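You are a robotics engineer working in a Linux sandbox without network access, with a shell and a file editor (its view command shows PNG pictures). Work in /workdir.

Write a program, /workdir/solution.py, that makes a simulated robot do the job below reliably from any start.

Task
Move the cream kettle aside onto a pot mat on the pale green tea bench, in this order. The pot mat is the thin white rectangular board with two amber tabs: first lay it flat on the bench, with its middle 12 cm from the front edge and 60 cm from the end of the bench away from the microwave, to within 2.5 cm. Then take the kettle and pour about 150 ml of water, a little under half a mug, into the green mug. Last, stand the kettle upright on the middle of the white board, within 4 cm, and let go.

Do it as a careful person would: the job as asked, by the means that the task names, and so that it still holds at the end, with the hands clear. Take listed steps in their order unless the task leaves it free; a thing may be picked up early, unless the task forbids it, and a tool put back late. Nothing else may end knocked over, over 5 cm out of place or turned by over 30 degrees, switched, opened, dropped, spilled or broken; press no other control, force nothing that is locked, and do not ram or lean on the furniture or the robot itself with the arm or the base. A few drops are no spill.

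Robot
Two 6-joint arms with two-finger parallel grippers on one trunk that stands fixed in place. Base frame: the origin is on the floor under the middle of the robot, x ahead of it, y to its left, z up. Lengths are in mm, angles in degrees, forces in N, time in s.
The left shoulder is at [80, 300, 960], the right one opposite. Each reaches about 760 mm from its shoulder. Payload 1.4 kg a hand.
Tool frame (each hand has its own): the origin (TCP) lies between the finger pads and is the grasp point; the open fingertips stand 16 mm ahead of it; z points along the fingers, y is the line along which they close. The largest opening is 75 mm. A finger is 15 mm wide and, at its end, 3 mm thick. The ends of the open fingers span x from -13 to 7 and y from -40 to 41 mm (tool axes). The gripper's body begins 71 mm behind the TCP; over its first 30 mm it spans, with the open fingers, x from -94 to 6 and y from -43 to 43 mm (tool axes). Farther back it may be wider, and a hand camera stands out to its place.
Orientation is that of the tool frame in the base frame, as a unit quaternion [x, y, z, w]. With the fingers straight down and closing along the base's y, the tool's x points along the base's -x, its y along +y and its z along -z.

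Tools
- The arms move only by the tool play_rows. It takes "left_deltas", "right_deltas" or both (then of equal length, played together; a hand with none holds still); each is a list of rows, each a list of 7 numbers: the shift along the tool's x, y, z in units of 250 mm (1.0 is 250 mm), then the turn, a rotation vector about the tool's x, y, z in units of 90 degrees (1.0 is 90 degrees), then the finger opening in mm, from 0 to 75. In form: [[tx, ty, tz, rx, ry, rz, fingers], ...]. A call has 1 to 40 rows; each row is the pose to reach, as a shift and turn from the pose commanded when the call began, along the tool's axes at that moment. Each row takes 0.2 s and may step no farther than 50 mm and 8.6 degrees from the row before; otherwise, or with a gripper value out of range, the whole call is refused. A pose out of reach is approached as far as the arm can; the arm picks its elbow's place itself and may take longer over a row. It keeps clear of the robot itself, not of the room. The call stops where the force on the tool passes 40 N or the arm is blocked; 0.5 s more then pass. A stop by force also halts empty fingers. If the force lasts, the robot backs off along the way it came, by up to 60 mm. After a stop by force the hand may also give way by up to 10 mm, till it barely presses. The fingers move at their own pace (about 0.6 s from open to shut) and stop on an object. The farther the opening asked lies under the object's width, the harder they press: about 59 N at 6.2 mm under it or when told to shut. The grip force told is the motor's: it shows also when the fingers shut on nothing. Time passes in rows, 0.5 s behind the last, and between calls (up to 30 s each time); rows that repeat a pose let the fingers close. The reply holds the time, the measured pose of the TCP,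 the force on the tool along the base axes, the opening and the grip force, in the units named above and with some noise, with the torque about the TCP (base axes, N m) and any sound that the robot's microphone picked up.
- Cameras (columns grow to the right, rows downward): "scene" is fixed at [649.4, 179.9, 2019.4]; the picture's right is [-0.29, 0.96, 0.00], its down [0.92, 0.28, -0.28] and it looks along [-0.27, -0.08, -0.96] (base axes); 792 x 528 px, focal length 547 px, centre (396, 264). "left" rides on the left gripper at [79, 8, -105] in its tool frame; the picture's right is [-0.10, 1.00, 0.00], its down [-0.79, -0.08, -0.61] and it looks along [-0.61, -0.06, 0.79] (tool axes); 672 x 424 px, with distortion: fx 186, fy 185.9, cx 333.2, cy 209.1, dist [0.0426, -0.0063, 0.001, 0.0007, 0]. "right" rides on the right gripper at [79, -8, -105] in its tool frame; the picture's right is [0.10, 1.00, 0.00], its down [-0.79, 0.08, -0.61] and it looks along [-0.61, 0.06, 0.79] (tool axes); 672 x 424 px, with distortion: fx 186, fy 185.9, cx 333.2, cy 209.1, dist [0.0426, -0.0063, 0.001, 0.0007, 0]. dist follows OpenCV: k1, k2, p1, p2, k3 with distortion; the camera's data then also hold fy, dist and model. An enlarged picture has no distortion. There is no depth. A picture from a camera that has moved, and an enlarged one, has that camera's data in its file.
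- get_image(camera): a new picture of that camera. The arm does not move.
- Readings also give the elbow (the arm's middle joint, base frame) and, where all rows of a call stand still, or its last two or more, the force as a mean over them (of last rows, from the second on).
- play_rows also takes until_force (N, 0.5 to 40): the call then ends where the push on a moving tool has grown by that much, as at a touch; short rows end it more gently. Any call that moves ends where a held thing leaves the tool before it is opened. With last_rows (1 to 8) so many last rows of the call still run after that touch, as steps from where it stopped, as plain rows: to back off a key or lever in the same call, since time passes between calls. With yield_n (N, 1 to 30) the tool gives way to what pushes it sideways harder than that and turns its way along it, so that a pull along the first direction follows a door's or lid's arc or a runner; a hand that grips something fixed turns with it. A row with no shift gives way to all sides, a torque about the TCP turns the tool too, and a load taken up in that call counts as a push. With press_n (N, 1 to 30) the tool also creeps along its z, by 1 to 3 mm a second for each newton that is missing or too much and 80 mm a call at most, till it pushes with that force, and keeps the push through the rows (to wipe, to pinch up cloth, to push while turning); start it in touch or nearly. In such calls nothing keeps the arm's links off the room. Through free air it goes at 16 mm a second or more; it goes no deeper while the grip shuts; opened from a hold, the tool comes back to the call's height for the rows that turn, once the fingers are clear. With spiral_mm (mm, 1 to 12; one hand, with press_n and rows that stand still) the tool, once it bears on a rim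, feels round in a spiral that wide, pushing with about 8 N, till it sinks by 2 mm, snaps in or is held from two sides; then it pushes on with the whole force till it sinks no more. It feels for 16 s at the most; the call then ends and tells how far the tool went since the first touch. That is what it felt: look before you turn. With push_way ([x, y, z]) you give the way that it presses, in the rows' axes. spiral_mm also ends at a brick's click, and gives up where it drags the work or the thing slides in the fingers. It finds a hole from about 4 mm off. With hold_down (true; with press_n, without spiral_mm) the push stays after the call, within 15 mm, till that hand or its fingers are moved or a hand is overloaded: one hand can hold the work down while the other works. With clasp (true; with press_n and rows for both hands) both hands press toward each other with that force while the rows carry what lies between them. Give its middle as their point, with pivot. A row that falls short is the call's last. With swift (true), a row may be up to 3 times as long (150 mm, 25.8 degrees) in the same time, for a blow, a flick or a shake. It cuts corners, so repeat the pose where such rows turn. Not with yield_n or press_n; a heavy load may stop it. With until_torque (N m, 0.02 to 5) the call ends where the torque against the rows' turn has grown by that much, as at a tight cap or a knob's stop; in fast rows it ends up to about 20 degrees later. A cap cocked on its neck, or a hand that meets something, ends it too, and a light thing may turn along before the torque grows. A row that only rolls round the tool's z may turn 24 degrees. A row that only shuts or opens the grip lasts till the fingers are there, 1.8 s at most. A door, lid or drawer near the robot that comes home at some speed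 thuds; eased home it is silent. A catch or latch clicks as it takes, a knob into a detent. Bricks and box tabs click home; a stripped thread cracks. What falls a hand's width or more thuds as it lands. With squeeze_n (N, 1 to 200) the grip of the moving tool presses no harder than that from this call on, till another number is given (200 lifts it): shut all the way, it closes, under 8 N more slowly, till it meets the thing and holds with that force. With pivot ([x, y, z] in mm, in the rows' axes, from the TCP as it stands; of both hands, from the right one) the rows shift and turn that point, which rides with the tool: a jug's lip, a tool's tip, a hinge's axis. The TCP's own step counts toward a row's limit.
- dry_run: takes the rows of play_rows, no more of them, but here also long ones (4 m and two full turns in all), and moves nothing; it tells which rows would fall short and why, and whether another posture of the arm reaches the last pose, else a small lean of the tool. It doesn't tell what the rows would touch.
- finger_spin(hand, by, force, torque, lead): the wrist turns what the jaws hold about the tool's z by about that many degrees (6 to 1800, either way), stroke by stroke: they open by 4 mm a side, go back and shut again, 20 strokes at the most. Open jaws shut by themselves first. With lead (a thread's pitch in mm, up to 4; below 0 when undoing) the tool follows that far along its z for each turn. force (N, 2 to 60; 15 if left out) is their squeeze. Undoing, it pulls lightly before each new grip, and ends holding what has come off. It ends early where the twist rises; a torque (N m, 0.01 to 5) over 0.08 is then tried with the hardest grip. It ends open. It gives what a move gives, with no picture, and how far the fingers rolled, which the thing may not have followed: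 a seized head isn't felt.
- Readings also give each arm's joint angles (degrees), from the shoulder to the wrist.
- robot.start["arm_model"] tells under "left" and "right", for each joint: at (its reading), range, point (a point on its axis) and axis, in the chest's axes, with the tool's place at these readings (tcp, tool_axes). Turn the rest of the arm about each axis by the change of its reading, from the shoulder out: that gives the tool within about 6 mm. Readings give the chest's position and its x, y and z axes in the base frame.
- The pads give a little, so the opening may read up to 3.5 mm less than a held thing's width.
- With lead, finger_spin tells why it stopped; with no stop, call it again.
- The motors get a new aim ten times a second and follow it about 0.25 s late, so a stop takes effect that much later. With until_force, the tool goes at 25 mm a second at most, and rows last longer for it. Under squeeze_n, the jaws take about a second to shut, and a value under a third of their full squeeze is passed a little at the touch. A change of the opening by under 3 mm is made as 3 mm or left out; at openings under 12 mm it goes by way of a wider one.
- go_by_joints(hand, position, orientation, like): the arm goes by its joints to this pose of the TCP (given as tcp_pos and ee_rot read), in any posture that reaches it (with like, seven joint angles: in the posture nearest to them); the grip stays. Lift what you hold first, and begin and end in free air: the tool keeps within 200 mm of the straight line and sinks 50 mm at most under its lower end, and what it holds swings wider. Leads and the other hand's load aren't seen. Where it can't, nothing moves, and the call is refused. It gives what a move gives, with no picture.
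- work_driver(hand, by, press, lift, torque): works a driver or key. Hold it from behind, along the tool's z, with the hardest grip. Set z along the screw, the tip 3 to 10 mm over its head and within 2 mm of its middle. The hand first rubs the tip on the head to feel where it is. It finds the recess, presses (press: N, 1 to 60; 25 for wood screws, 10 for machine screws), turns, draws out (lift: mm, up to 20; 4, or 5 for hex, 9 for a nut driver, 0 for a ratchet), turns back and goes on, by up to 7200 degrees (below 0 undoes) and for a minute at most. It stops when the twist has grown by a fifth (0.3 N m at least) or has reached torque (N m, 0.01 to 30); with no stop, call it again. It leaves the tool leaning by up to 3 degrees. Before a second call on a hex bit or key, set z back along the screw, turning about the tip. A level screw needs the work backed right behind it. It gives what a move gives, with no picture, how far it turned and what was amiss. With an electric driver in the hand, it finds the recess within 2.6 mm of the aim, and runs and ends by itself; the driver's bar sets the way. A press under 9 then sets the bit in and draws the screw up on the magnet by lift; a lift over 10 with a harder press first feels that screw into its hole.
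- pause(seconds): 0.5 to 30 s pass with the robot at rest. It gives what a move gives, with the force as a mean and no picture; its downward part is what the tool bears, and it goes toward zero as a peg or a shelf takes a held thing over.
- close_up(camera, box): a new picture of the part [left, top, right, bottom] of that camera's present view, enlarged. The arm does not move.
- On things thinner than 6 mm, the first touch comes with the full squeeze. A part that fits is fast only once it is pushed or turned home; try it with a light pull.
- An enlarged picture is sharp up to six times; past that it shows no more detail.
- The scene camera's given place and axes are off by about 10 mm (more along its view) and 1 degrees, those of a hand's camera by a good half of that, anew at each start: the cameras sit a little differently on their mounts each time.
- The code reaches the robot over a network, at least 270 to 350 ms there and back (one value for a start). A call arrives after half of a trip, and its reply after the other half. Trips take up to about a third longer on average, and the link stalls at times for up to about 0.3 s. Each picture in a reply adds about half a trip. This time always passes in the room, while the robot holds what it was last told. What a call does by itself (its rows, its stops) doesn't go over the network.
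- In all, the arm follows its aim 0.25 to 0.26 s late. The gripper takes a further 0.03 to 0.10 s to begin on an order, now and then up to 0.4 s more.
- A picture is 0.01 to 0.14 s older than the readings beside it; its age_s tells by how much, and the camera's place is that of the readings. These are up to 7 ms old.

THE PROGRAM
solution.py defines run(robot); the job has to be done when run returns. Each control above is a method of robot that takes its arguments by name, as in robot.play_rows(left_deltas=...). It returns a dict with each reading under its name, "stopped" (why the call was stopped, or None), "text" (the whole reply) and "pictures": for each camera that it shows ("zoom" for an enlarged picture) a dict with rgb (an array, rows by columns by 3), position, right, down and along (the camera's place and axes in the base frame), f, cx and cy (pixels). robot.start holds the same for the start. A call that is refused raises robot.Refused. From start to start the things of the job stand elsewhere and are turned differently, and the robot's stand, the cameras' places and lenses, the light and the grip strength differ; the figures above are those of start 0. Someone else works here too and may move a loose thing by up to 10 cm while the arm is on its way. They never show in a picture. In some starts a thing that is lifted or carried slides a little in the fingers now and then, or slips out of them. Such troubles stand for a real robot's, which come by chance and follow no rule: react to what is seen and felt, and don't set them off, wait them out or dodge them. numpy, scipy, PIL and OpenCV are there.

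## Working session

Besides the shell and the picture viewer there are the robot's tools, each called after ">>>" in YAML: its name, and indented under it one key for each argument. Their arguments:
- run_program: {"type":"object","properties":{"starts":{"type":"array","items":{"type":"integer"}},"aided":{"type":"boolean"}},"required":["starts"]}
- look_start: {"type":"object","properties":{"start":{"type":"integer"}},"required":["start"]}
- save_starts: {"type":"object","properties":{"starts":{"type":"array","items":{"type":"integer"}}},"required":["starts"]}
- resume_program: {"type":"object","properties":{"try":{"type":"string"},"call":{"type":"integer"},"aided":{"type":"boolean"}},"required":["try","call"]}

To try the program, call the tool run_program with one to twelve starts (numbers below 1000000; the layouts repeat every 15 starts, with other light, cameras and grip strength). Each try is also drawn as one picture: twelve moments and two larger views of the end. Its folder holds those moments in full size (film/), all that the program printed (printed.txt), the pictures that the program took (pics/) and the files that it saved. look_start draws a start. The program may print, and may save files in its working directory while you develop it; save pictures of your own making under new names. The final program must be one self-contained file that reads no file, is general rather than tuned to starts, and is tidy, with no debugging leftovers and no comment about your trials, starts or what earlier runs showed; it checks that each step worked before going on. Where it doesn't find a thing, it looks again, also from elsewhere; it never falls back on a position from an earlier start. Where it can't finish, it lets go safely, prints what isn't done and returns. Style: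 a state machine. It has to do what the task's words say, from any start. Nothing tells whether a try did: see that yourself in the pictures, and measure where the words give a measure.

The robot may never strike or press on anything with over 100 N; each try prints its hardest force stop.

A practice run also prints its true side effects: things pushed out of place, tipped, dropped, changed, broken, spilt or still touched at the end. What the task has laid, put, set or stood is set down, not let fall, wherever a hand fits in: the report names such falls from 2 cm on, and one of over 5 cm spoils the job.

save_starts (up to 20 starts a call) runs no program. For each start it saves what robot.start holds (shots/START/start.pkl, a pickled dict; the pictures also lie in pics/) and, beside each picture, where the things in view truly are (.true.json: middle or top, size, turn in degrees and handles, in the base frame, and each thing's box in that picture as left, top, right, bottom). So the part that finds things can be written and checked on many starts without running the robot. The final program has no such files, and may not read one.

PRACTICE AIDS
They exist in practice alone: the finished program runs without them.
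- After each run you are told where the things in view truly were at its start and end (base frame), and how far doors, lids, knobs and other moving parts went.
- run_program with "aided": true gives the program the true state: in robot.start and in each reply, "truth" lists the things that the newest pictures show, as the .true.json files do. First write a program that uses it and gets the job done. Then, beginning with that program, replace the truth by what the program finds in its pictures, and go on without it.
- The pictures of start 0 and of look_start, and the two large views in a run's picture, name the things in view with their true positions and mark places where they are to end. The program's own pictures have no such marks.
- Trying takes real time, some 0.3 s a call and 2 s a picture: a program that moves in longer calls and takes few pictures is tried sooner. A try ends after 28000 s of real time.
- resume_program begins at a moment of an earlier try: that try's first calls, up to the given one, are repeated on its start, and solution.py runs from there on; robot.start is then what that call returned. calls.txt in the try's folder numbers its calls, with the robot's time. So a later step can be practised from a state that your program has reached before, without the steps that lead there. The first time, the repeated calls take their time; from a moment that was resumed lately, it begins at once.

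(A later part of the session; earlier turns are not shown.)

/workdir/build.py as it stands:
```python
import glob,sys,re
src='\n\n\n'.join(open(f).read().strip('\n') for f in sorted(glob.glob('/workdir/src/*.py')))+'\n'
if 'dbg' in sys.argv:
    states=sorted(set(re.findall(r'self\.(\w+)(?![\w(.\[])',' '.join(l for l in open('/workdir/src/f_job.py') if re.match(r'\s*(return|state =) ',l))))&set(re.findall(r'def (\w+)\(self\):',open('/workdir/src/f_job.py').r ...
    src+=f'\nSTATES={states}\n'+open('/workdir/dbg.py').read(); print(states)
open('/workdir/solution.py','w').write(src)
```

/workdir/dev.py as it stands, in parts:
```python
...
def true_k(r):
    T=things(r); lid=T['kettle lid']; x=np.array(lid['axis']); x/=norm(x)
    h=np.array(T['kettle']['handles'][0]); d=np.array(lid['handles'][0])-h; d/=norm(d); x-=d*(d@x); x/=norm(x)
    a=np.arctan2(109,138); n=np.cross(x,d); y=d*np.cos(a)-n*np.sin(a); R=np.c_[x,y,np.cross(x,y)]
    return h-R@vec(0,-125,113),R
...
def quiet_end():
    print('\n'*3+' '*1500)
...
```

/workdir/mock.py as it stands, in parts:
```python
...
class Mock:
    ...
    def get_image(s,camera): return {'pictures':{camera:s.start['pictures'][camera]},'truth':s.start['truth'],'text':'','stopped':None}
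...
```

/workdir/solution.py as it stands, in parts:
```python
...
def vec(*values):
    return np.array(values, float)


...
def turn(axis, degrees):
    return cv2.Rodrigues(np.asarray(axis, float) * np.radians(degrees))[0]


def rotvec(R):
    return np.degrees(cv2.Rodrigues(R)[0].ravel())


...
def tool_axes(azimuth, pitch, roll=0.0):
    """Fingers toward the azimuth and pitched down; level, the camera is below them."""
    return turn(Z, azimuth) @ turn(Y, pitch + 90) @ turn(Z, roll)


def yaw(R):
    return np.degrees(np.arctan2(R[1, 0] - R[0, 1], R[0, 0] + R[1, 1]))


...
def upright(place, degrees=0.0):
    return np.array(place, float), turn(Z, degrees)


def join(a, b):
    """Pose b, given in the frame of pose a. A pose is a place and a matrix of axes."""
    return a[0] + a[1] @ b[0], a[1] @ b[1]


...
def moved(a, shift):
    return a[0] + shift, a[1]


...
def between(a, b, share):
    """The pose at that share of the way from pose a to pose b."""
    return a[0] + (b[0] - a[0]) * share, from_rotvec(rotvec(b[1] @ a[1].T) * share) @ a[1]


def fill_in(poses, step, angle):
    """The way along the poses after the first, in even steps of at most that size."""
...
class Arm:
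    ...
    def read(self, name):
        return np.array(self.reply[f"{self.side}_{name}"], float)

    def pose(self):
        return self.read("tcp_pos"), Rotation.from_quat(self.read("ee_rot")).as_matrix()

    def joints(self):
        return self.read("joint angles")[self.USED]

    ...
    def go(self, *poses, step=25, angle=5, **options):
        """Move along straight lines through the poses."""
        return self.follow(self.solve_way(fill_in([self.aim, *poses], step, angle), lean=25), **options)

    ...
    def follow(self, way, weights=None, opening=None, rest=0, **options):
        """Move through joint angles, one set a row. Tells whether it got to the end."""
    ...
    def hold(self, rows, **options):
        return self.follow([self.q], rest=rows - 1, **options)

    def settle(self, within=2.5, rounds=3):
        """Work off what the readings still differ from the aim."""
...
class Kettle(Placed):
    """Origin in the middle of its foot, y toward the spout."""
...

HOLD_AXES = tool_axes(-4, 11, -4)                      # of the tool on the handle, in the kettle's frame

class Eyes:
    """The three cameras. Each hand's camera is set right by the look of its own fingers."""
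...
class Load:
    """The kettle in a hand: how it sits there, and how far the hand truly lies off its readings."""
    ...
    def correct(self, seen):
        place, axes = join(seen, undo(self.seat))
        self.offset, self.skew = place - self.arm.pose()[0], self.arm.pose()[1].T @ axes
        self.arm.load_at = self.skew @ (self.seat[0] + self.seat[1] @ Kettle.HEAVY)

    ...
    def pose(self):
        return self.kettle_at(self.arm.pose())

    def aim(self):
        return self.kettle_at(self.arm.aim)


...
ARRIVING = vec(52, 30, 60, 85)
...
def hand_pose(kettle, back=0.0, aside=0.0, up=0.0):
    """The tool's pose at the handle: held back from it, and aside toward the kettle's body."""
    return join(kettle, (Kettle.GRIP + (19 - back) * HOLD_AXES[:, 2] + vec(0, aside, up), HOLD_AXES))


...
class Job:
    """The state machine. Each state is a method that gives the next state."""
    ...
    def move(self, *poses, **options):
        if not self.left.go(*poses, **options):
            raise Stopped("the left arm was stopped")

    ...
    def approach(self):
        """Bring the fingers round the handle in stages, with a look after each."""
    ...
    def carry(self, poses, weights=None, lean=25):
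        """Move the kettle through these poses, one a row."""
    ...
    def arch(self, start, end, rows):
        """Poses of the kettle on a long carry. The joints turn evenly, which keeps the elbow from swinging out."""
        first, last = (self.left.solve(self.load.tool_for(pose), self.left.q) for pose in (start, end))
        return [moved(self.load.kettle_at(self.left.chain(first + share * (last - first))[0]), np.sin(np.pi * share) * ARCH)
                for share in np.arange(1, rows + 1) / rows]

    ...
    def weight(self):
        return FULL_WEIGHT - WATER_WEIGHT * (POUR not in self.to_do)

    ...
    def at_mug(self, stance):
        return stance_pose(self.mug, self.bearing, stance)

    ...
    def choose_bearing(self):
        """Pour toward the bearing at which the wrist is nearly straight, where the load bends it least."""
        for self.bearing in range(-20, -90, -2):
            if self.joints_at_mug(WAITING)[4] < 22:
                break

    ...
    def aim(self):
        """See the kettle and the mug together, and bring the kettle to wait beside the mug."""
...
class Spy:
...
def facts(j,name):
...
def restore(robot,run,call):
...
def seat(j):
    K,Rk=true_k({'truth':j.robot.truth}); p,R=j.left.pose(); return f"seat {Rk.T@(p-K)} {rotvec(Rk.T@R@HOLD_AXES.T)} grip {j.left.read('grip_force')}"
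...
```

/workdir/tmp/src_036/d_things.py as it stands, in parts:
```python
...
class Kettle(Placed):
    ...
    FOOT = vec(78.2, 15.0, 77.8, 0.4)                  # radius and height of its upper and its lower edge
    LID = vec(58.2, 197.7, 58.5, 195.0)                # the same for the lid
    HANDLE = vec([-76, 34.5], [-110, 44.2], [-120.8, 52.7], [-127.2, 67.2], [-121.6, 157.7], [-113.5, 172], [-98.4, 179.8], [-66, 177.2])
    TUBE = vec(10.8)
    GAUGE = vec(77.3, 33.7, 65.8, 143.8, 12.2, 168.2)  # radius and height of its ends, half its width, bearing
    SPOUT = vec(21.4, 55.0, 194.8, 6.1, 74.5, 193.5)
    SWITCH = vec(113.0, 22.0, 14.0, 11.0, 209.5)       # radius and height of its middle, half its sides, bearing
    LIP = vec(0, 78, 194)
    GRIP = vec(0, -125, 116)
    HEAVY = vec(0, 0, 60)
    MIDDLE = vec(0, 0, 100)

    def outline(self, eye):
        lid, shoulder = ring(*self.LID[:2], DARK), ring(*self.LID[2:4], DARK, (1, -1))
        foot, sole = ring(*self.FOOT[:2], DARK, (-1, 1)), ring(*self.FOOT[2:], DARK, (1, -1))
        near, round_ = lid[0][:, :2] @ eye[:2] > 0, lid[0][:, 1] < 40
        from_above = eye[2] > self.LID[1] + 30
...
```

View /workdir/tmp/a.png

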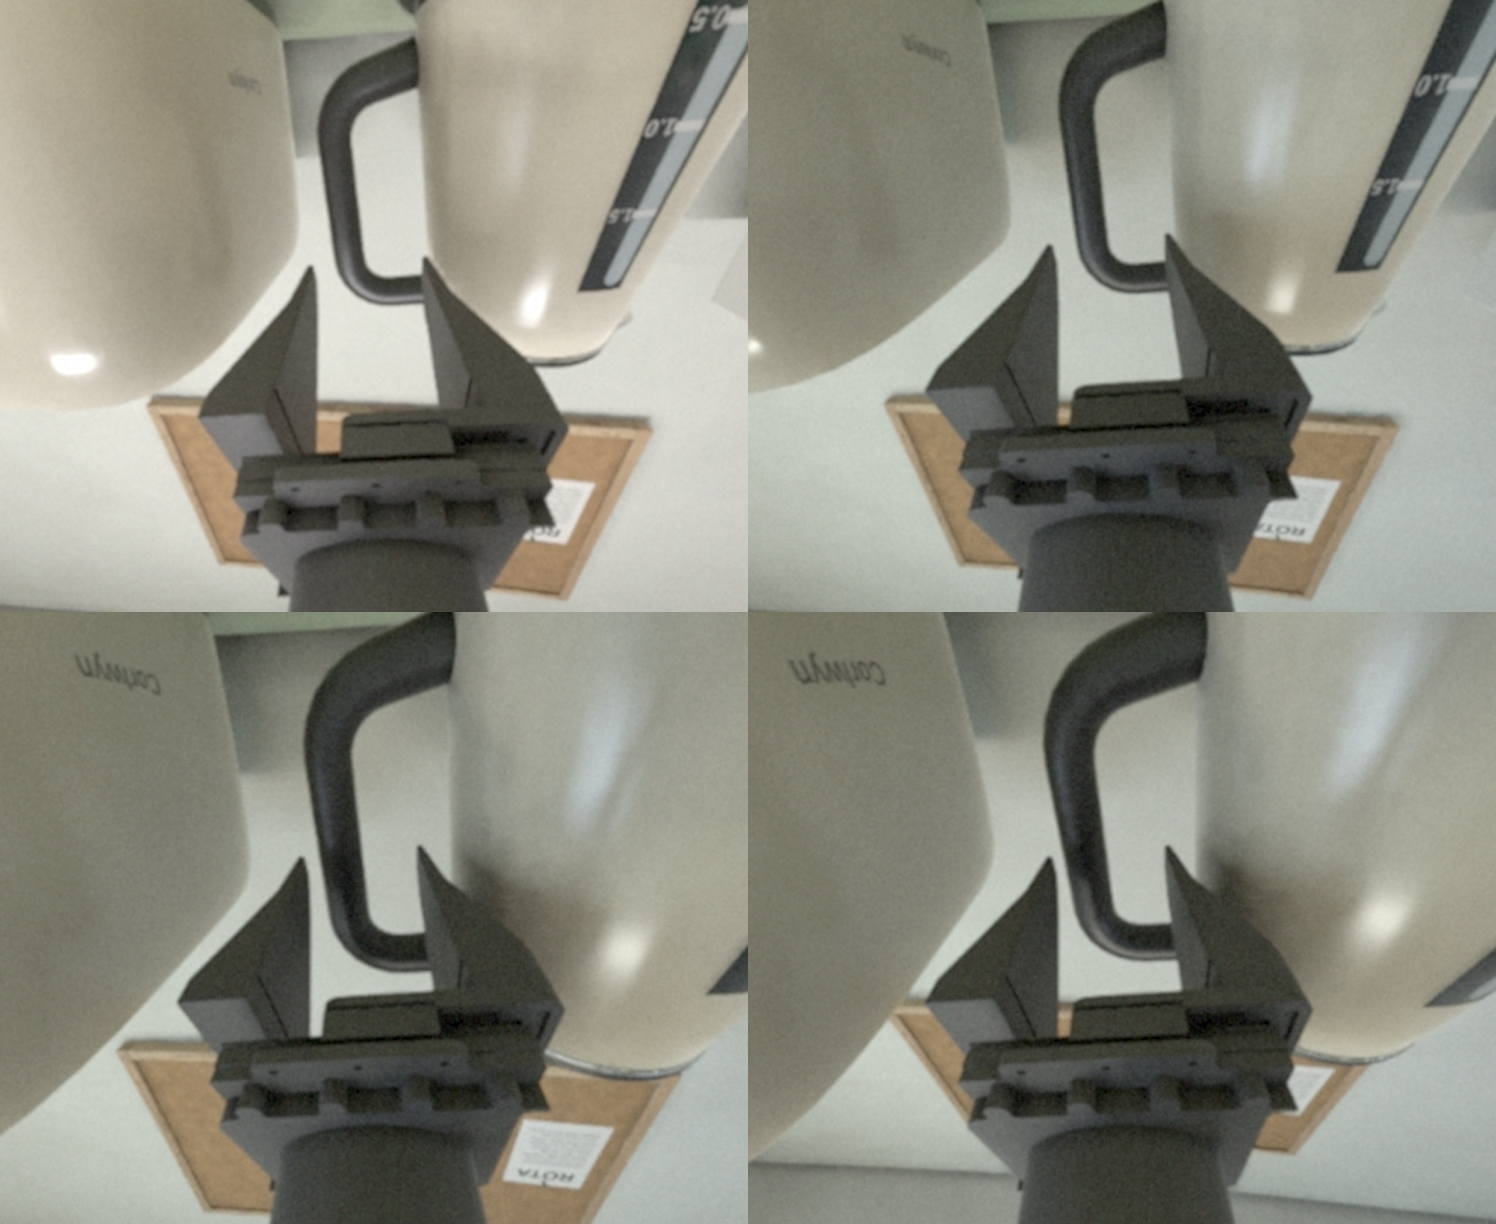

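```bash
cd /workdir && cat > tmp/tail4.py <<'E'
def trial(robot,run,call,DX,PITCH):
    j,name=restore(robot,run,call); self=j
    j.robot.truth=robot.start.get('truth',[]); s0=seat(j)
    self.choose_bearing()
    place, axes = start = self.load.pose()
    def st(shift,angle,pitch):
        R=turn(Y,-pitch); return place+shift+Kettle.GRIP-R@Kettle.GRIP, R@turn(Z,angle)@axes
    taken=st(DX*X+10*Z,0,PITCH)
    off, over, clear = st(DX*X+40*Z,-4,PITCH),st(DX*X*.5+68*Z,-10,PITCH),st(95*Z-10*X,-16,PITCH)
    way = [start]+[between(start,taken,s) for s in (.1,.3,.6,1)] + fill_in([taken, off], 5.1, 5) + fill_in([off, over, clear], 16, 5) + self.arch(clear, self.at_mug(ARRIVING), 24)
    try: self.carry(way, np.minimum(self.weight(), self.left.weight + 2 * np.arange(1, len(way) + 1)))
    except Trouble as e: print(e)
    quiet_end(); print(len(way),s0,'->',facts(j,'lift'))
def run(robot): trial(robot,'032_start11',25,10,0)
E
python3 build.py dbg >/dev/null && cat tmp/tail4.py >> solution.py && sed -i 's/tool_axes(-4, 11, -4)/tool_axes(-4, 2, -4)/' solution.py
```

```text
(no output)
```

>>> resume_program:
  try: "032_start11"
  call: 25
  aided: true

```text
start 11: the program ran to its end; ended at 75 s after 1 calls; force stops 0; side effects: kettle tipped; kettle is still touched; kettle doesn't lie flat; picture: runs/039_start11/film.png
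truly, at the start (base frame, mm): place mat blank middle [419.0, -180.0, 902.0], turned -90.0 degrees; tea bench top [608.0, 100.0, 900.0], turned -90.0 degrees; kettle middle [688.0, 87.0, 1014.0], turned -90.0 degrees; mug middle [445.0, 179.0, 947.0], turned 7.0 degrees; microwave timer dial middle [438.0, 417.0, 997.0], turned to 0.0 degrees (shut 0.0, open 300.0); teaspoon middle [370.0, -460.0, 907.0], turned -90.0 degrees; microwave power dial middle [438.0, 417.0, 1094.0], turned to 180.0 degrees (shut 0.0, open 180.0); kitchen scale tare button middle [442.0, -495.0, 919.0], slid to -0.0 (shut 0.0, open 2.0); kitchen scale middle [528.0, -440.0, 909.0], turned -90.0 degrees; tea bench first drawer middle [511.0, 430.0, 797.0], slid to 0.0 (shut 0.0, open 320.0); microwave door middle [466.0, 646.0, 1041.0], turned to 0.0 degrees (shut 0.0, open 100.0); kettle switch middle [591.0, 63.0, 938.0], turned to 0.0 degrees (shut 0.0, open 14.0); tea bench second drawer middle [511.0, -230.0, 797.0], slid to 0.0 (shut 0.0, open 320.0); toaster browning dial middle [540.0, -170.0, 938.0], turned to 100.0 degrees (shut 0.0, open 250.0); kitchen door lever middle [-31.0, 563.0, 1021.0], turned to -0.0 degrees (shut 0.0, open 40.0); kettle lid middle [689.0, 115.0, 1115.0], turned to -0.0 degrees (shut 0.0, open 82.0)
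truly, at the end (base frame, mm): place mat blank middle [452.0, -54.0, 902.0], turned -91.0 degrees; tea bench top [608.0, 100.0, 900.0], turned -90.0 degrees; kettle middle [171.0, 116.0, 1173.0], turned 97.0 degrees; mug middle [445.0, 179.0, 947.0], turned 7.0 degrees; kettle lid middle [232.0, 37.0, 1203.0], turned to -0.0 degrees (shut 0.0, open 82.0); kettle switch middle [201.0, 227.0, 1123.0], turned to -0.0 degrees (shut 0.0, open 14.0); teaspoon middle [370.0, -460.0, 907.0], turned -90.0 degrees; kitchen scale tare button middle [442.0, -495.0, 919.0], slid to -0.0 (shut 0.0, open 2.0); kitchen scale middle [528.0, -440.0, 909.0], turned -90.0 degrees; microwave power dial middle [438.0, 417.0, 1094.0], turned to 180.0 degrees (shut 0.0, open 180.0); tea bench second drawer middle [511.0, -230.0, 797.0], slid to 0.0 (shut 0.0, open 320.0)
truly, parts that move: microwave timer dial turns from 0 (shut) to 300 (open) degrees: 0 at the start, 0 to 0 on the way, 0 at the end; microwave power dial turns from 0 (shut) to 180 (open) degrees: 180 at the start, 180 to 180 on the way, 180 at the end; kitchen scale tare button slides from 0 (shut) to 2 (open) mm: -0 at the start, -0 to -0 on the way, -0 at the end; tea bench first drawer slides from 0 (shut) to 320 (open) mm: 0 at the start, 0 to 0 on the way, 0 at the end; microwave door turns from 0 (shut) to 100 (open) degrees: 0 at the start, 0 to 0 on the way, 0 at the end; kettle switch turns from 0 (shut) to 14 (open) degrees: 0 at the start, 0 to 0 on the way, -0 at the end; tea bench second drawer slides from 0 (shut) to 320 (open) mm: 0 at the start, 0 to 0 on the way, 0 at the end; toaster browning dial turns from 0 (shut) to 250 (open) degrees: 100 at the start, 100 to 100 on the way, 100 at the end



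                                                                                                                                                                                                                                                                                                                                                                                                                                                                                                                                                                                                                                                                                                                                                                                                                                                                                                                                                                                                                                                                                                                                                                                                                                                                                                                                                                                                                                                                                                                                                            
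39 seat [  24.5 -121.9  116.9] [ 1.  -0.8 -0.4] grip 51.6 -> lip true [  91.8 -249.4  139.7] est [-53.5 -25.7 182.9] tilt 59.4 rot err [ 27.4 -51.   60.6] seat [   2.1 -104.6  147. ] [ 28.9 -51.   60.6] grip 51.8 trk [-14.2   0.   12.6] lead 26 gap 22.1
```

```bash
cd /workdir && sed -i 's/GRIP = vec(0, -125, 116)/GRIP = vec(0, -125, 104)/' src/d_things.py && cat > tmp/tail4.py <<'E'
def trial(robot,run,call):
    j,name=restore(robot,run,call); self=j; L=j.left
    j.robot.truth=robot.start.get('truth',[]); s0=seat(j)
    j.load=None; L.hold(4,opening=52); j.move(hand_pose(j.kettle,50,10),step=14); j.move(hand_pose(j.kettle,110,15),step=14)
    s=j.approach()
    s=s(); s=s(); quiet_end(); print(s.__name__,facts(j,'lift'))
def run(robot): trial(robot,'032_start11',25)
E
python3 build.py dbg >/dev/null && cat tmp/tail4.py >> solution.py
```

```text
(no output)
```

>>> resume_program:
  try: "032_start11"
  call: 25
  aided: true

```text
start 11: the program ran to its end; ended at 94 s after 15 calls; force stops 0; side effects: kettle tipped; kettle is still touched; kettle doesn't lie flat; picture: runs/040_start11/film.png
truly, at the start (base frame, mm): place mat blank middle [419.0, -180.0, 902.0], turned -90.0 degrees; tea bench top [608.0, 100.0, 900.0], turned -90.0 degrees; kettle middle [688.0, 87.0, 1014.0], turned -90.0 degrees; mug middle [445.0, 179.0, 947.0], turned 7.0 degrees; microwave timer dial middle [438.0, 417.0, 997.0], turned to 0.0 degrees (shut 0.0, open 300.0); teaspoon middle [370.0, -460.0, 907.0], turned -90.0 degrees; microwave power dial middle [438.0, 417.0, 1094.0], turned to 180.0 degrees (shut 0.0, open 180.0); kitchen scale tare button middle [442.0, -495.0, 919.0], slid to -0.0 (shut 0.0, open 2.0); kitchen scale middle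 [528.0, -440.0, 909.0], turned -90.0 degrees; tea bench first drawer middle [511.0, 430.0, 797.0], slid to 0.0 (shut 0.0, open 320.0); microwave door middle [466.0, 646.0, 1041.0], turned to 0.0 degrees (shut 0.0, open 100.0); kettle switch middle [591.0, 63.0, 938.0], turned to 0.0 degrees (shut 0.0, open 14.0); tea bench second drawer middle [511.0, -230.0, 797.0], slid to 0.0 (shut 0.0, open 320.0); toaster browning dial middle [540.0, -170.0, 938.0], turned to 100.0 degrees (shut 0.0, open 250.0); kitchen door lever middle [-31.0, 563.0, 1021.0], turned to -0.0 degrees (shut 0.0, open 40.0); kettle lid middle [689.0, 115.0, 1115.0], turned to -0.0 degrees (shut 0.0, open 82.0)
truly, at the end (base frame, mm): place mat blank middle [452.0, -54.0, 902.0], turned -91.0 degrees; tea bench top [608.0, 100.0, 900.0], turned -90.0 degrees; kettle middle [224.0, 156.0, 1163.0], turned -159.0 degrees; mug middle [445.0, 179.0, 947.0], turned 7.0 degrees; kettle lid middle [312.0, 194.0, 1205.0], turned to -0.0 degrees (shut 0.0, open 82.0); teaspoon middle [370.0, -460.0, 907.0], turned -90.0 degrees; kitchen scale tare button middle [442.0, -495.0, 919.0], slid to -0.0 (shut 0.0, open 2.0); kitchen scale middle [528.0, -440.0, 909.0], turned -90.0 degrees; microwave power dial middle [438.0, 417.0, 1094.0], turned to 180.0 degrees (shut 0.0, open 180.0); tea bench second drawer middle [511.0, -230.0, 797.0], slid to 0.0 (shut 0.0, open 320.0)
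truly, parts that move: microwave timer dial turns from 0 (shut) to 300 (open) degrees: 0 at the start, 0 to 0 on the way, 0 at the end; microwave power dial turns from 0 (shut) to 180 (open) degrees: 180 at the start, 180 to 180 on the way, 180 at the end; kitchen scale tare button slides from 0 (shut) to 2 (open) mm: -0 at the start, -0 to -0 on the way, -0 at the end; tea bench first drawer slides from 0 (shut) to 320 (open) mm: 0 at the start, 0 to 0 on the way, 0 at the end; microwave door turns from 0 (shut) to 100 (open) degrees: 0 at the start, 0 to 0 on the way, 0 at the end; kettle switch turns from 0 (shut) to 14 (open) degrees: 0 at the start, 0 to 0 on the way, -0 at the end; tea bench second drawer slides from 0 (shut) to 320 (open) mm: 0 at the start, 0 to 0 on the way, 0 at the end; toaster browning dial turns from 0 (shut) to 250 (open) degrees: 100 at the start, 100 to 100 on the way, 100 at the end
12 82.3 [approach] K [689.3 117.9 916. ] est-true [5.2 6.1 1. ] [ 1.2 -0.6 -1.6] tcp-in-K [  18.9 -116.8   98.8] gap 51.5 Kettle@l4:0.79/140 Kettle@l6:0.79/141 Kettle@l8:0.71/108
14 84.4 [grip] K [689.5 121.  916. ] est-true [3.9 4.2 2. ] [ 0.9  0.6 -0.4] tcp-in-K [  18.9 -123.3   99.7] gap 20.8 seat [  18.9 -123.3   99.7] [ 1.1 -0.2 -1.9] grip 51.9 trk [-1.2 -3.7  0.6] lead 5 gap 20.8 Kettle@l14:0.64/49
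15 94.1 [lift] lip true [-61.6 -46.5 143.9] est [-58.2 -31.1 146.3] tilt 50.5 rot err [-0.1 -1.8  1.3] seat [  20.8 -120.8  110.4] [ 1.  -2.1 -0.2] grip 52.2 trk [-4.8  1.5  4.5] lead 35 gap 20.5



                                                                                                                                                                                                                                                                                                                                                                                                                                                                                                                                                                                                                                                                                                                                                                                                                                                                                                                                                                                                                                                                                                                                                                                                                                                                                                                                                                                                                                                                                                                                                            
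line_up lip true [-61.6 -46.5 143.9] est [-58.2 -31.1 146.3] tilt 50.5 rot err [-0.1 -1.8  1.3] seat [  20.8 -120.8  110.4] [ 1.  -2.1 -0.2] grip 52.2 trk [-4.8  1.5  4.5] lead 35 gap 20.5
```

```bash
cd /workdir && grep -v '^\s*$' runs/040_start11/printed.txt | cut -c1-300
```

```text
12 82.3 [approach] K [689.3 117.9 916. ] est-true [5.2 6.1 1. ] [ 1.2 -0.6 -1.6] tcp-in-K [  18.9 -116.8   98.8] gap 51.5 Kettle@l4:0.79/140 Kettle@l6:0.79/141 Kettle@l8:0.71/108
14 84.4 [grip] K [689.5 121.  916. ] est-true [3.9 4.2 2. ] [ 0.9  0.6 -0.4] tcp-in-K [  18.9 -123.3   99.7] gap 20.8 seat [  18.9 -123.3   99.7] [ 1.1 -0.2 -1.9] grip 51.9 trk [-1.2 -3.7  0.6] lead 5 gap 20.8 Kettle@l14:0.64/49
15 94.1 [lift] lip true [-61.6 -46.5 143.9] est [-58.2 -31.1 146.3] tilt 50.5 rot err [-0.1 -1.8  1.3] seat [  20.8 -120.8  110.4] [ 1.  -2.1 -0.2] grip 52.2 trk [-4.8  1.5  4.5] lead 35 gap 20.5
line_up lip true [-61.6 -46.5 143.9] est [-58.2 -31.1 146.3] tilt 50.5 rot err [-0.1 -1.8  1.3] seat [  20.8 -120.8  110.4] [ 1.  -2.1 -0.2] grip 52.2 trk [-4.8  1.5  4.5] lead 35 gap 20.5
```

```bash
cd /workdir && tail -3 runs/035_start11/solution.py; head -3 runs/035_start11/calls.txt; tail -2 runs/029_start11/calls.txt; cat > tmp/tail6.py <<'E'
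def trial(robot,grips):
    def init(self,robot,arms): self.robot=robot
    Eyes.__init__=init; j=Job(Spy(robot)); L=j.left; o=[]
    def TK(): return true_k({'truth':j.robot.truth})
    def rel(): K,Rk=TK(); p,R=L.pose(); return Rk.T@(p-K),Rk.T@R
    def carry(*a):
        try: j.carry(*a,lean=45)
        except Trouble as e: o.append(str(e))
    j.robot.get_image(camera='scene'); L.opening=52
    try:
      for depth,z,az,pitch in grips:
        K,Rk=TK(); H=tool_axes(az,pitch,-4); P=join((K,Rk),(vec(0,-121,z)+depth*H[:,2],H))
        L.go(moved(P,-55*P[1][:,2]),P,step=12,opening=52); L.settle(); L.hold(5,opening=0); j.load=Load(L,TK())
        s0=rel(); start=j.load.pose(); line=f"{depth,z,az,pitch} yaw {yaw(Rk):.0f} {s0[0]} g{L.read('finger_gap')}:"
        top=upright((425,-30,965),-5)
        way=[start]*3+fill_in([start,top],6,5); carry(way,np.minimum(13.5,2*np.arange(1,len(way)+1.)))
        for lean in (0,8,16,24,32):
            if lean: carry(fill_in([j.load.aim(),(top[0]+lean*Z*.8,turn(Y,lean)@top[1])],10,2))
            s=rel(); d=rotvec(s[1]@s0[1].T); line+=f" t{rotvec(TK()[1])[1]:.0f}:{np.round(d[1:]).astype(int)}"
            if abs(d[2])>8: break
        o.append(line+f" end {s[0]}")
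        j.load.correct(TK())
        home=upright((430,-40,902),-10+.5*yaw(TK()[1])); way=fill_in([j.load.aim(),moved(home,45*Z),home],6,3)+[home]*6
        carry(way,np.r_[np.full(len(way)-6,13.5),11,8,6,4,2,0]); L.follow([L.joints()]*2,np.zeros(2)); L.hold(5,opening=52)
    except Trouble as e: o.append(str(e))
    quiet_end(); print('\n'.join(o))
def run(robot): trial(robot,[(19,104,-4,11),(28,100,-4,11),(10,104,-4,11),(19,96,-4,20),(24,116,-4,2),(19,104,-4,11),(19,104,6,11),(19,104,-14,11)])
E
python3 build.py dbg >/dev/null && cat tmp/tail6.py >> solution.py; tail -4 runs/038_start11/calls.txt
```

```text
    except Trouble as e: o.append(str(e))
    quiet_end(); print('\n'.join(o))
def run(robot): trial(robot,[(20,0,-4,2,0),(20,0,-4,2,0),(10,0,-4,2,0),(20,0,-4,2,10),(32,0,-4,2,0)])
1 7.2 s play_rows
2 7.5 s get_image
3 8.0 s get_image
83 233.6 s play_rows
84 236.4 s play_rows
83 203.7 s play_rows
84 205.5 s play_rows
85 208.6 s play_rows
86 208.9 s get_image
```

>>> resume_program:
  try: "038_start11"
  call: 86
  aided: true

```text
start 11: the program ran to its end; ended at 403 s after 82 calls; force stops 0; side effects: kettle is still touched; picture: runs/041_start11/film.png
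truly, at the start (base frame, mm): place mat blank middle [419.0, -180.0, 902.0], turned -90.0 degrees; tea bench top [608.0, 100.0, 900.0], turned -90.0 degrees; kettle middle [688.0, 87.0, 1014.0], turned -90.0 degrees; mug middle [445.0, 179.0, 947.0], turned 7.0 degrees; microwave timer dial middle [438.0, 417.0, 997.0], turned to 0.0 degrees (shut 0.0, open 300.0); teaspoon middle [370.0, -460.0, 907.0], turned -90.0 degrees; microwave power dial middle [438.0, 417.0, 1094.0], turned to 180.0 degrees (shut 0.0, open 180.0); kitchen scale tare button middle [442.0, -495.0, 919.0], slid to -0.0 (shut 0.0, open 2.0); kitchen scale middle [528.0, -440.0, 909.0], turned -90.0 degrees; tea bench first drawer middle [511.0, 430.0, 797.0], slid to 0.0 (shut 0.0, open 320.0); microwave door middle [466.0, 646.0, 1041.0], turned to 0.0 degrees (shut 0.0, open 100.0); kettle switch middle [591.0, 63.0, 938.0], turned to 0.0 degrees (shut 0.0, open 14.0); tea bench second drawer middle [511.0, -230.0, 797.0], slid to 0.0 (shut 0.0, open 320.0); toaster browning dial middle [540.0, -170.0, 938.0], turned to 100.0 degrees (shut 0.0, open 250.0); kitchen door lever middle [-31.0, 563.0, 1021.0], turned to -0.0 degrees (shut 0.0, open 40.0); kettle lid middle [689.0, 115.0, 1115.0], turned to -0.0 degrees (shut 0.0, open 82.0)
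truly, at the end (base frame, mm): place mat blank middle [450.0, -50.0, 902.0], turned -90.0 degrees; tea bench top [608.0, 100.0, 900.0], turned -90.0 degrees; kettle middle [426.0, -58.0, 1002.0], turned -104.0 degrees; mug middle [445.0, 179.0, 947.0], turned 7.0 degrees; kettle switch middle [327.0, -58.0, 926.0], turned to 0.0 degrees (shut 0.0, open 14.0); toaster browning dial middle [540.0, -170.0, 938.0], turned to 100.0 degrees (shut 0.0, open 250.0); toaster cancel button middle [543.0, -110.0, 938.0], slid to -0.0 (shut 0.0, open 2.0); kettle lid middle [433.0, -31.0, 1103.0], turned to -0.0 degrees (shut 0.0, open 82.0); teaspoon middle [370.0, -460.0, 907.0], turned -90.0 degrees; kitchen scale tare button middle [442.0, -495.0, 919.0], slid to -0.0 (shut 0.0, open 2.0); toaster lever middle [649.0, -140.0, 1026.0], slid to -0.0 (shut 0.0, open 76.0); tea bench second drawer middle [511.0, -230.0, 797.0], slid to 0.0 (shut 0.0, open 320.0); toaster middle [680.0, -140.0, 995.0], turned -90.0 degrees; kitchen scale middle [528.0, -440.0, 909.0], turned -90.0 degrees; mug middle [768.0, -300.0, 947.0], turned 30.0 degrees; kettle base middle [688.0, 118.0, 911.0], turned -90.0 degrees
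truly, parts that move: microwave timer dial turns from 0 (shut) to 300 (open) degrees: 0 at the start, 0 to 0 on the way, 0 at the end; microwave power dial turns from 0 (shut) to 180 (open) degrees: 180 at the start, 180 to 180 on the way, 180 at the end; kitchen scale tare button slides from 0 (shut) to 2 (open) mm: -0 at the start, -0 to -0 on the way, -0 at the end; tea bench first drawer slides from 0 (shut) to 320 (open) mm: 0 at the start, 0 to 0 on the way, 0 at the end; microwave door turns from 0 (shut) to 100 (open) degrees: 0 at the start, 0 to 0 on the way, 0 at the end; kettle switch turns from 0 (shut) to 14 (open) degrees: 0 at the start, 0 to 0 on the way, 0 at the end; tea bench second drawer slides from 0 (shut) to 320 (open) mm: 0 at the start, 0 to 0 on the way, 0 at the end; toaster browning dial turns from 0 (shut) to 250 (open) degrees: 100 at the start, 100 to 100 on the way, 100 at the end



                                                                                                                                                                                                                                                                                                                                                                                                                                                                                                                                                                                                                                                                                                                                                                                                                                                                                                                                                                                                                                                                                                                                                                                                                                                                                                                                                                                                                                                                                                                           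                                 
(19, 104, -4, 11) yaw -12 [  19.4 -123.    99.5] g20.8: t9:[-9  7] t15:[-7 10] end [   1.3 -115.3  141.1]
(28, 100, -4, 11) yaw -15 [  22.1 -123.6   92.5] g20.5: t-1:[0 0] t7:[0 0] t15:[0 0] t20:[1 5] t21:[2 5] end [  19.2 -118.5   97.5]
(10, 104, -4, 11) yaw -16 [  11.9 -121.3  101.3] g21.8: t8:[-9  9] end [   5.  -116.8  138.8]
(19, 96, -4, 20) yaw -13 [   6.  -121.6   86.1] g22.9: t-0:[-1  2] t8:[0 3] t16:[-1  3] t18:[0 4] t19:[0 5] end [   5.2 -117.9  101. ]
(24, 116, -4, 2) yaw -14 [  25.7 -124.8  114.6] g20.3: t4:[-5  3] t12:[-5  4] t18:[-2  9] end [  19.9 -115.6  126.6]
(19, 104, -4, 11) yaw -14 [  21.3 -122.5  101.5] g20.8: t-1:[0 0] t7:[1 0] t15:[0 0] t18:[1 2] t20:[1 2] end [  18.6 -117.2  105.5]
(19, 104, 6, 11) yaw -13 [  19.1 -121.3  102.3] g20.8: t-1:[1 1] t7:[1 1] t11:[0 1] t13:[0 1] t16:[0 1] end [  18.  -114.1  105.5]
(19, 104, -14, 11) yaw -15 [  11.8 -123.1   99.6] g22.1: t-3:[1 1] t4:[2 1] t13:[2 1] t17:[ 6 10] end [   9.6 -119.1  104.9]
```

```bash
cd /workdir && ls && wc -l src/*.py && cat build.py && cat src/a_geom.py src/b_arm.py
```

```text
__pycache__
build.py
dbg.py
dev.py
exp1.py
exp2.py
exp3.py
exp4.py
exp5.py
exp6.py
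exp7.py
exp8.py
exp9.py
lib.py
mock.py
mont.py
pics
runs
shots
solution.py
src
start0
tmp
   98 src/a_geom.py
  136 src/b_arm.py
  241 src/c_view.py
  181 src/d_things.py
   80 src/e_eyes.py
  467 src/f_job.py
 1203 total
import glob,sys,re
src='\n\n\n'.join(open(f).read().strip('\n') for f in sorted(glob.glob('/workdir/src/*.py')))+'\n'
if 'dbg' in sys.argv:
    states=sorted(set(re.findall(r'self\.(\w+)(?![\w(.\[])',' '.join(l for l in open('/workdir/src/f_job.py') if re.match(r'\s*(return|state =) ',l))))&set(re.findall(r'def (\w+)\(self\):',open('/workdir/src/f_job.py').read())))
    src+=f'\nSTATES={states}\n'+open('/workdir/dbg.py').read(); print(states)
open('/workdir/solution.py','w').write(src)
from collections import Counter
from contextlib import suppress
from copy import copy
from dataclasses import dataclass, replace

import cv2
import numpy as np
from scipy import ndimage
from scipy.optimize import differential_evolution
from scipy.spatial.distance import cdist
from scipy.spatial.transform import Rotation

X, Y, Z = np.eye(3)


class Trouble(Exception):
    """A step that cannot be finished."""


class Lost(Trouble):
    """The kettle has left the fingers."""


class Stopped(Trouble):
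    """The left arm has met something."""


def vec(*values):
    return np.array(values, float)


def norm(v):
    return float(np.linalg.norm(v))


def turn(axis, degrees):
    return cv2.Rodrigues(np.asarray(axis, float) * np.radians(degrees))[0]


def rotvec(R):
    return np.degrees(cv2.Rodrigues(R)[0].ravel())


def from_rotvec(degrees):
    return turn(degrees, 1.0)


def heading(degrees):
    return vec(np.cos(np.radians(degrees)), np.sin(np.radians(degrees)), 0)


def tool_axes(azimuth, pitch, roll=0.0):
    """Fingers toward the azimuth and pitched down; level, the camera is below them."""
    return turn(Z, azimuth) @ turn(Y, pitch + 90) @ turn(Z, roll)


def yaw(R):
    return np.degrees(np.arctan2(R[1, 0] - R[0, 1], R[0, 0] + R[1, 1]))


def tilt(R):
    return np.degrees(np.arccos(np.clip(R[2, 2], -1, 1)))


def upright(place, degrees=0.0):
    return np.array(place, float), turn(Z, degrees)


def join(a, b):
    """Pose b, given in the frame of pose a. A pose is a place and a matrix of axes."""
    return a[0] + a[1] @ b[0], a[1] @ b[1]


def undo(a):
    return -a[1].T @ a[0], a[1].T


def moved(a, shift):
    return a[0] + shift, a[1]


def apart(a, b):
    """The distance and the angle between two poses."""
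    return norm(b[0] - a[0]), norm(rotvec(b[1] @ a[1].T))


def between(a, b, share):
    """The pose at that share of the way from pose a to pose b."""
    return a[0] + (b[0] - a[0]) * share, from_rotvec(rotvec(b[1] @ a[1].T) * share) @ a[1]


def fill_in(poses, step, angle):
    """The way along the poses after the first, in even steps of at most that size."""
    way = []
    for a, b in zip(poses, poses[1:]):
        count = int(np.ceil(max(*np.divide(apart(a, b), (step, angle)), 1)))
        way += [between(a, b, i / count) for i in range(1, count + 1)]
    return way
class Arm:
    """One arm. Its joints are soft, so each aim is led by what load and friction take."""

    STIFFNESS = np.radians([80, 80, 80, 10, 10, 10])   # N m a degree
    FRICTION = vec(0.3, 0.7, 0.7, 0.7, 0.6, 0.5)       # degrees that a joint trails
    RESERVE = vec(0, 0, 15, 6, 0, 0)                   # degrees of the range that are kept for the lead
    USED = [0, 1, 3, 4, 5, 6]                          # the readings that belong to real joints
    HAND = vec([0, 0, -25], [-55, 0, -100], [55, 0, -105])

    def __init__(self, robot, side):
        self.robot, self.side, self.reply = robot, side, robot.start
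        model, chest = robot.start["arm_model"][side], vec(*robot.start["chest position"])
        self.zero = np.array(model["at"])[self.USED]
        self.stops = np.array(model["range"])[self.USED] + [1.0, -1.0]
        self.limits = self.stops + np.outer(self.RESERVE, [1, -1])
        self.points = np.array(model["point"])[self.USED] + chest
        self.axes = np.array([np.array(model["axis"][i]) / norm(model["axis"][i]) for i in self.USED])
        self.tool = np.array(model["tcp"]) + chest, Rotation.from_matrix(np.array(model["tool_axes"]).T).as_matrix()
        self.opening = 75.0
        self.weight, self.load_at = 0.0, np.zeros(3)
        self.start_afresh()

    def start_afresh(self):
        """Take the measured pose as the commanded one, as the robot does after a stop."""
        self.command = self.pose()
        self.aim = self.pose()
        self.q = self.joints()
        self.drag, self.trim = np.zeros(6), np.zeros(6)

    def read(self, name):
        return np.array(self.reply[f"{self.side}_{name}"], float)

    def pose(self):
        return self.read("tcp_pos"), Rotation.from_quat(self.read("ee_rot")).as_matrix()

    def joints(self):
        return self.read("joint angles")[self.USED]

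    def chain(self, q):
        """The tool's pose, and a point on each joint's axis with that axis."""
        R, t, points, axes = np.eye(3), np.zeros(3), [], []
        for point, axis, angle in zip(self.points, self.axes, q - self.zero):
            points.append(R @ point + t)
            axes.append(R @ axis)
            R = R @ turn(axis, angle)
            t = points[-1] - R @ point
        return (R @ self.tool[0] + t, R @ self.tool[1]), np.array(points), np.array(axes)

    def balls(self, q):
        """The middles of balls of 50 mm radius that fill the arm and its hand."""
        (p, R), points, _ = self.chain(q)
        return np.vstack([np.linspace(points[1], points[2], 4), np.linspace(points[2], points[3], 4), points[4:], p + self.HAND @ R.T])

    def solve(self, pose, q):
        """Joint angles near q for the pose. Where a joint is at its limit, the place goes before the axes."""
        for _ in range(40):
            (p, R), points, axes = self.chain(q)
            miss = np.r_[pose[0] - p, 50 * np.radians(rotvec(pose[1] @ R.T))]
            J = np.c_[np.cross(axes, p - points), 50 * axes]
            for _ in range(2):
                change = np.degrees(np.linalg.solve(J @ J.T + 9 * np.eye(6), J @ miss))
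                J[np.where(change < 0, q <= self.limits[:, 0], q >= self.limits[:, 1])] = 0
            largest = np.abs(change).max()
            if largest < 0.01:
                break
            q = np.clip(q + change * min(1, 15 / largest), *self.limits.T)
        return q

    def sag(self, q, weight):
        """How far each joint gives under the load."""
        (p, R), points, axes = self.chain(q)
        return np.cross(axes, p + R @ self.load_at - points)[:, 2] * -weight / 1000 / self.STIFFNESS

    def lead(self, q, weight):
        return norm(self.chain(q - self.sag(q, weight))[0][0] - self.chain(q)[0][0])

    def solve_way(self, poses, lean=3):
        """Joint angles for each of the poses, from which the tool may lean by that many degrees."""
        q, way = self.q, []
        for pose in poses:
            q = self.solve(pose, q)
            distance, angle = apart(self.chain(q)[0], pose)
            if distance > 10 or angle > lean:
                raise Trouble(f"the {self.side} arm does not reach {np.round(pose[0])}")
            way.append(q)
        return way

    def go(self, *poses, step=25, angle=5, **options):
        """Move along straight lines through the poses."""
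        return self.follow(self.solve_way(fill_in([self.aim, *poses], step, angle), lean=25), **options)

    def swing(self, *targets, **options):
        """Move joint by joint through these sets of joint angles."""
        way = [self.q]
        for q in targets:
            way += list(np.linspace(way[-1], q, int(np.ceil(np.abs(q - way[-1]).max() / 6)) + 1)[1:])
        return len(way) == 1 or self.follow(way[1:], **options)

    def follow(self, way, weights=None, opening=None, rest=0, **options):
        """Move through joint angles, one set a row. Tells whether it got to the end."""
        if opening is not None:
            self.opening = float(opening)
        weights = np.full(len(way), self.weight) if weights is None else weights
        aims = [self.command]
        for q, weight in zip(way, weights):
            self.drag = np.clip(self.drag + 3 * (q - self.q), -self.FRICTION, self.FRICTION)
            self.q, self.weight = q, weight
            led = q - self.sag(q, weight) + self.drag + self.trim
            aims.append(self.chain(np.clip(led, *self.stops.T))[0])
        self.aim = self.chain(self.q)[0]
        rows = fill_in(aims, 48, 8.2) + aims[-1:] * rest
        return all(self.play(rows[i:i + 40], **options) for i in range(0, len(rows), 40))

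    def play(self, poses, **options):
        p, R = self.command
        rows = [[*(R.T @ (a - p) / 250), *(rotvec(R.T @ B) / 90), self.opening] for a, B in poses]
        self.reply = self.robot.play_rows(**{f"{self.side}_deltas": np.array(rows).tolist()}, **options)
        self.command = poses[-1]
        if self.reply["stopped"] or "out of reach" in self.reply["text"]:
            self.start_afresh()
            return False
        return True

    def hold(self, rows, **options):
        return self.follow([self.q], rest=rows - 1, **options)

    def settle(self, within=2.5, rounds=3):
        """Work off what the readings still differ from the aim."""
        for _ in range(rounds):
            distance, angle = apart(self.pose(), self.aim)
            if distance < within and angle < 0.4 * within:
                break
            short = self.q - self.joints()
            self.drag = np.clip(self.drag + 2 * short, -self.FRICTION, self.FRICTION)
            self.trim = self.trim + 0.7 * short
            self.hold(1)
```

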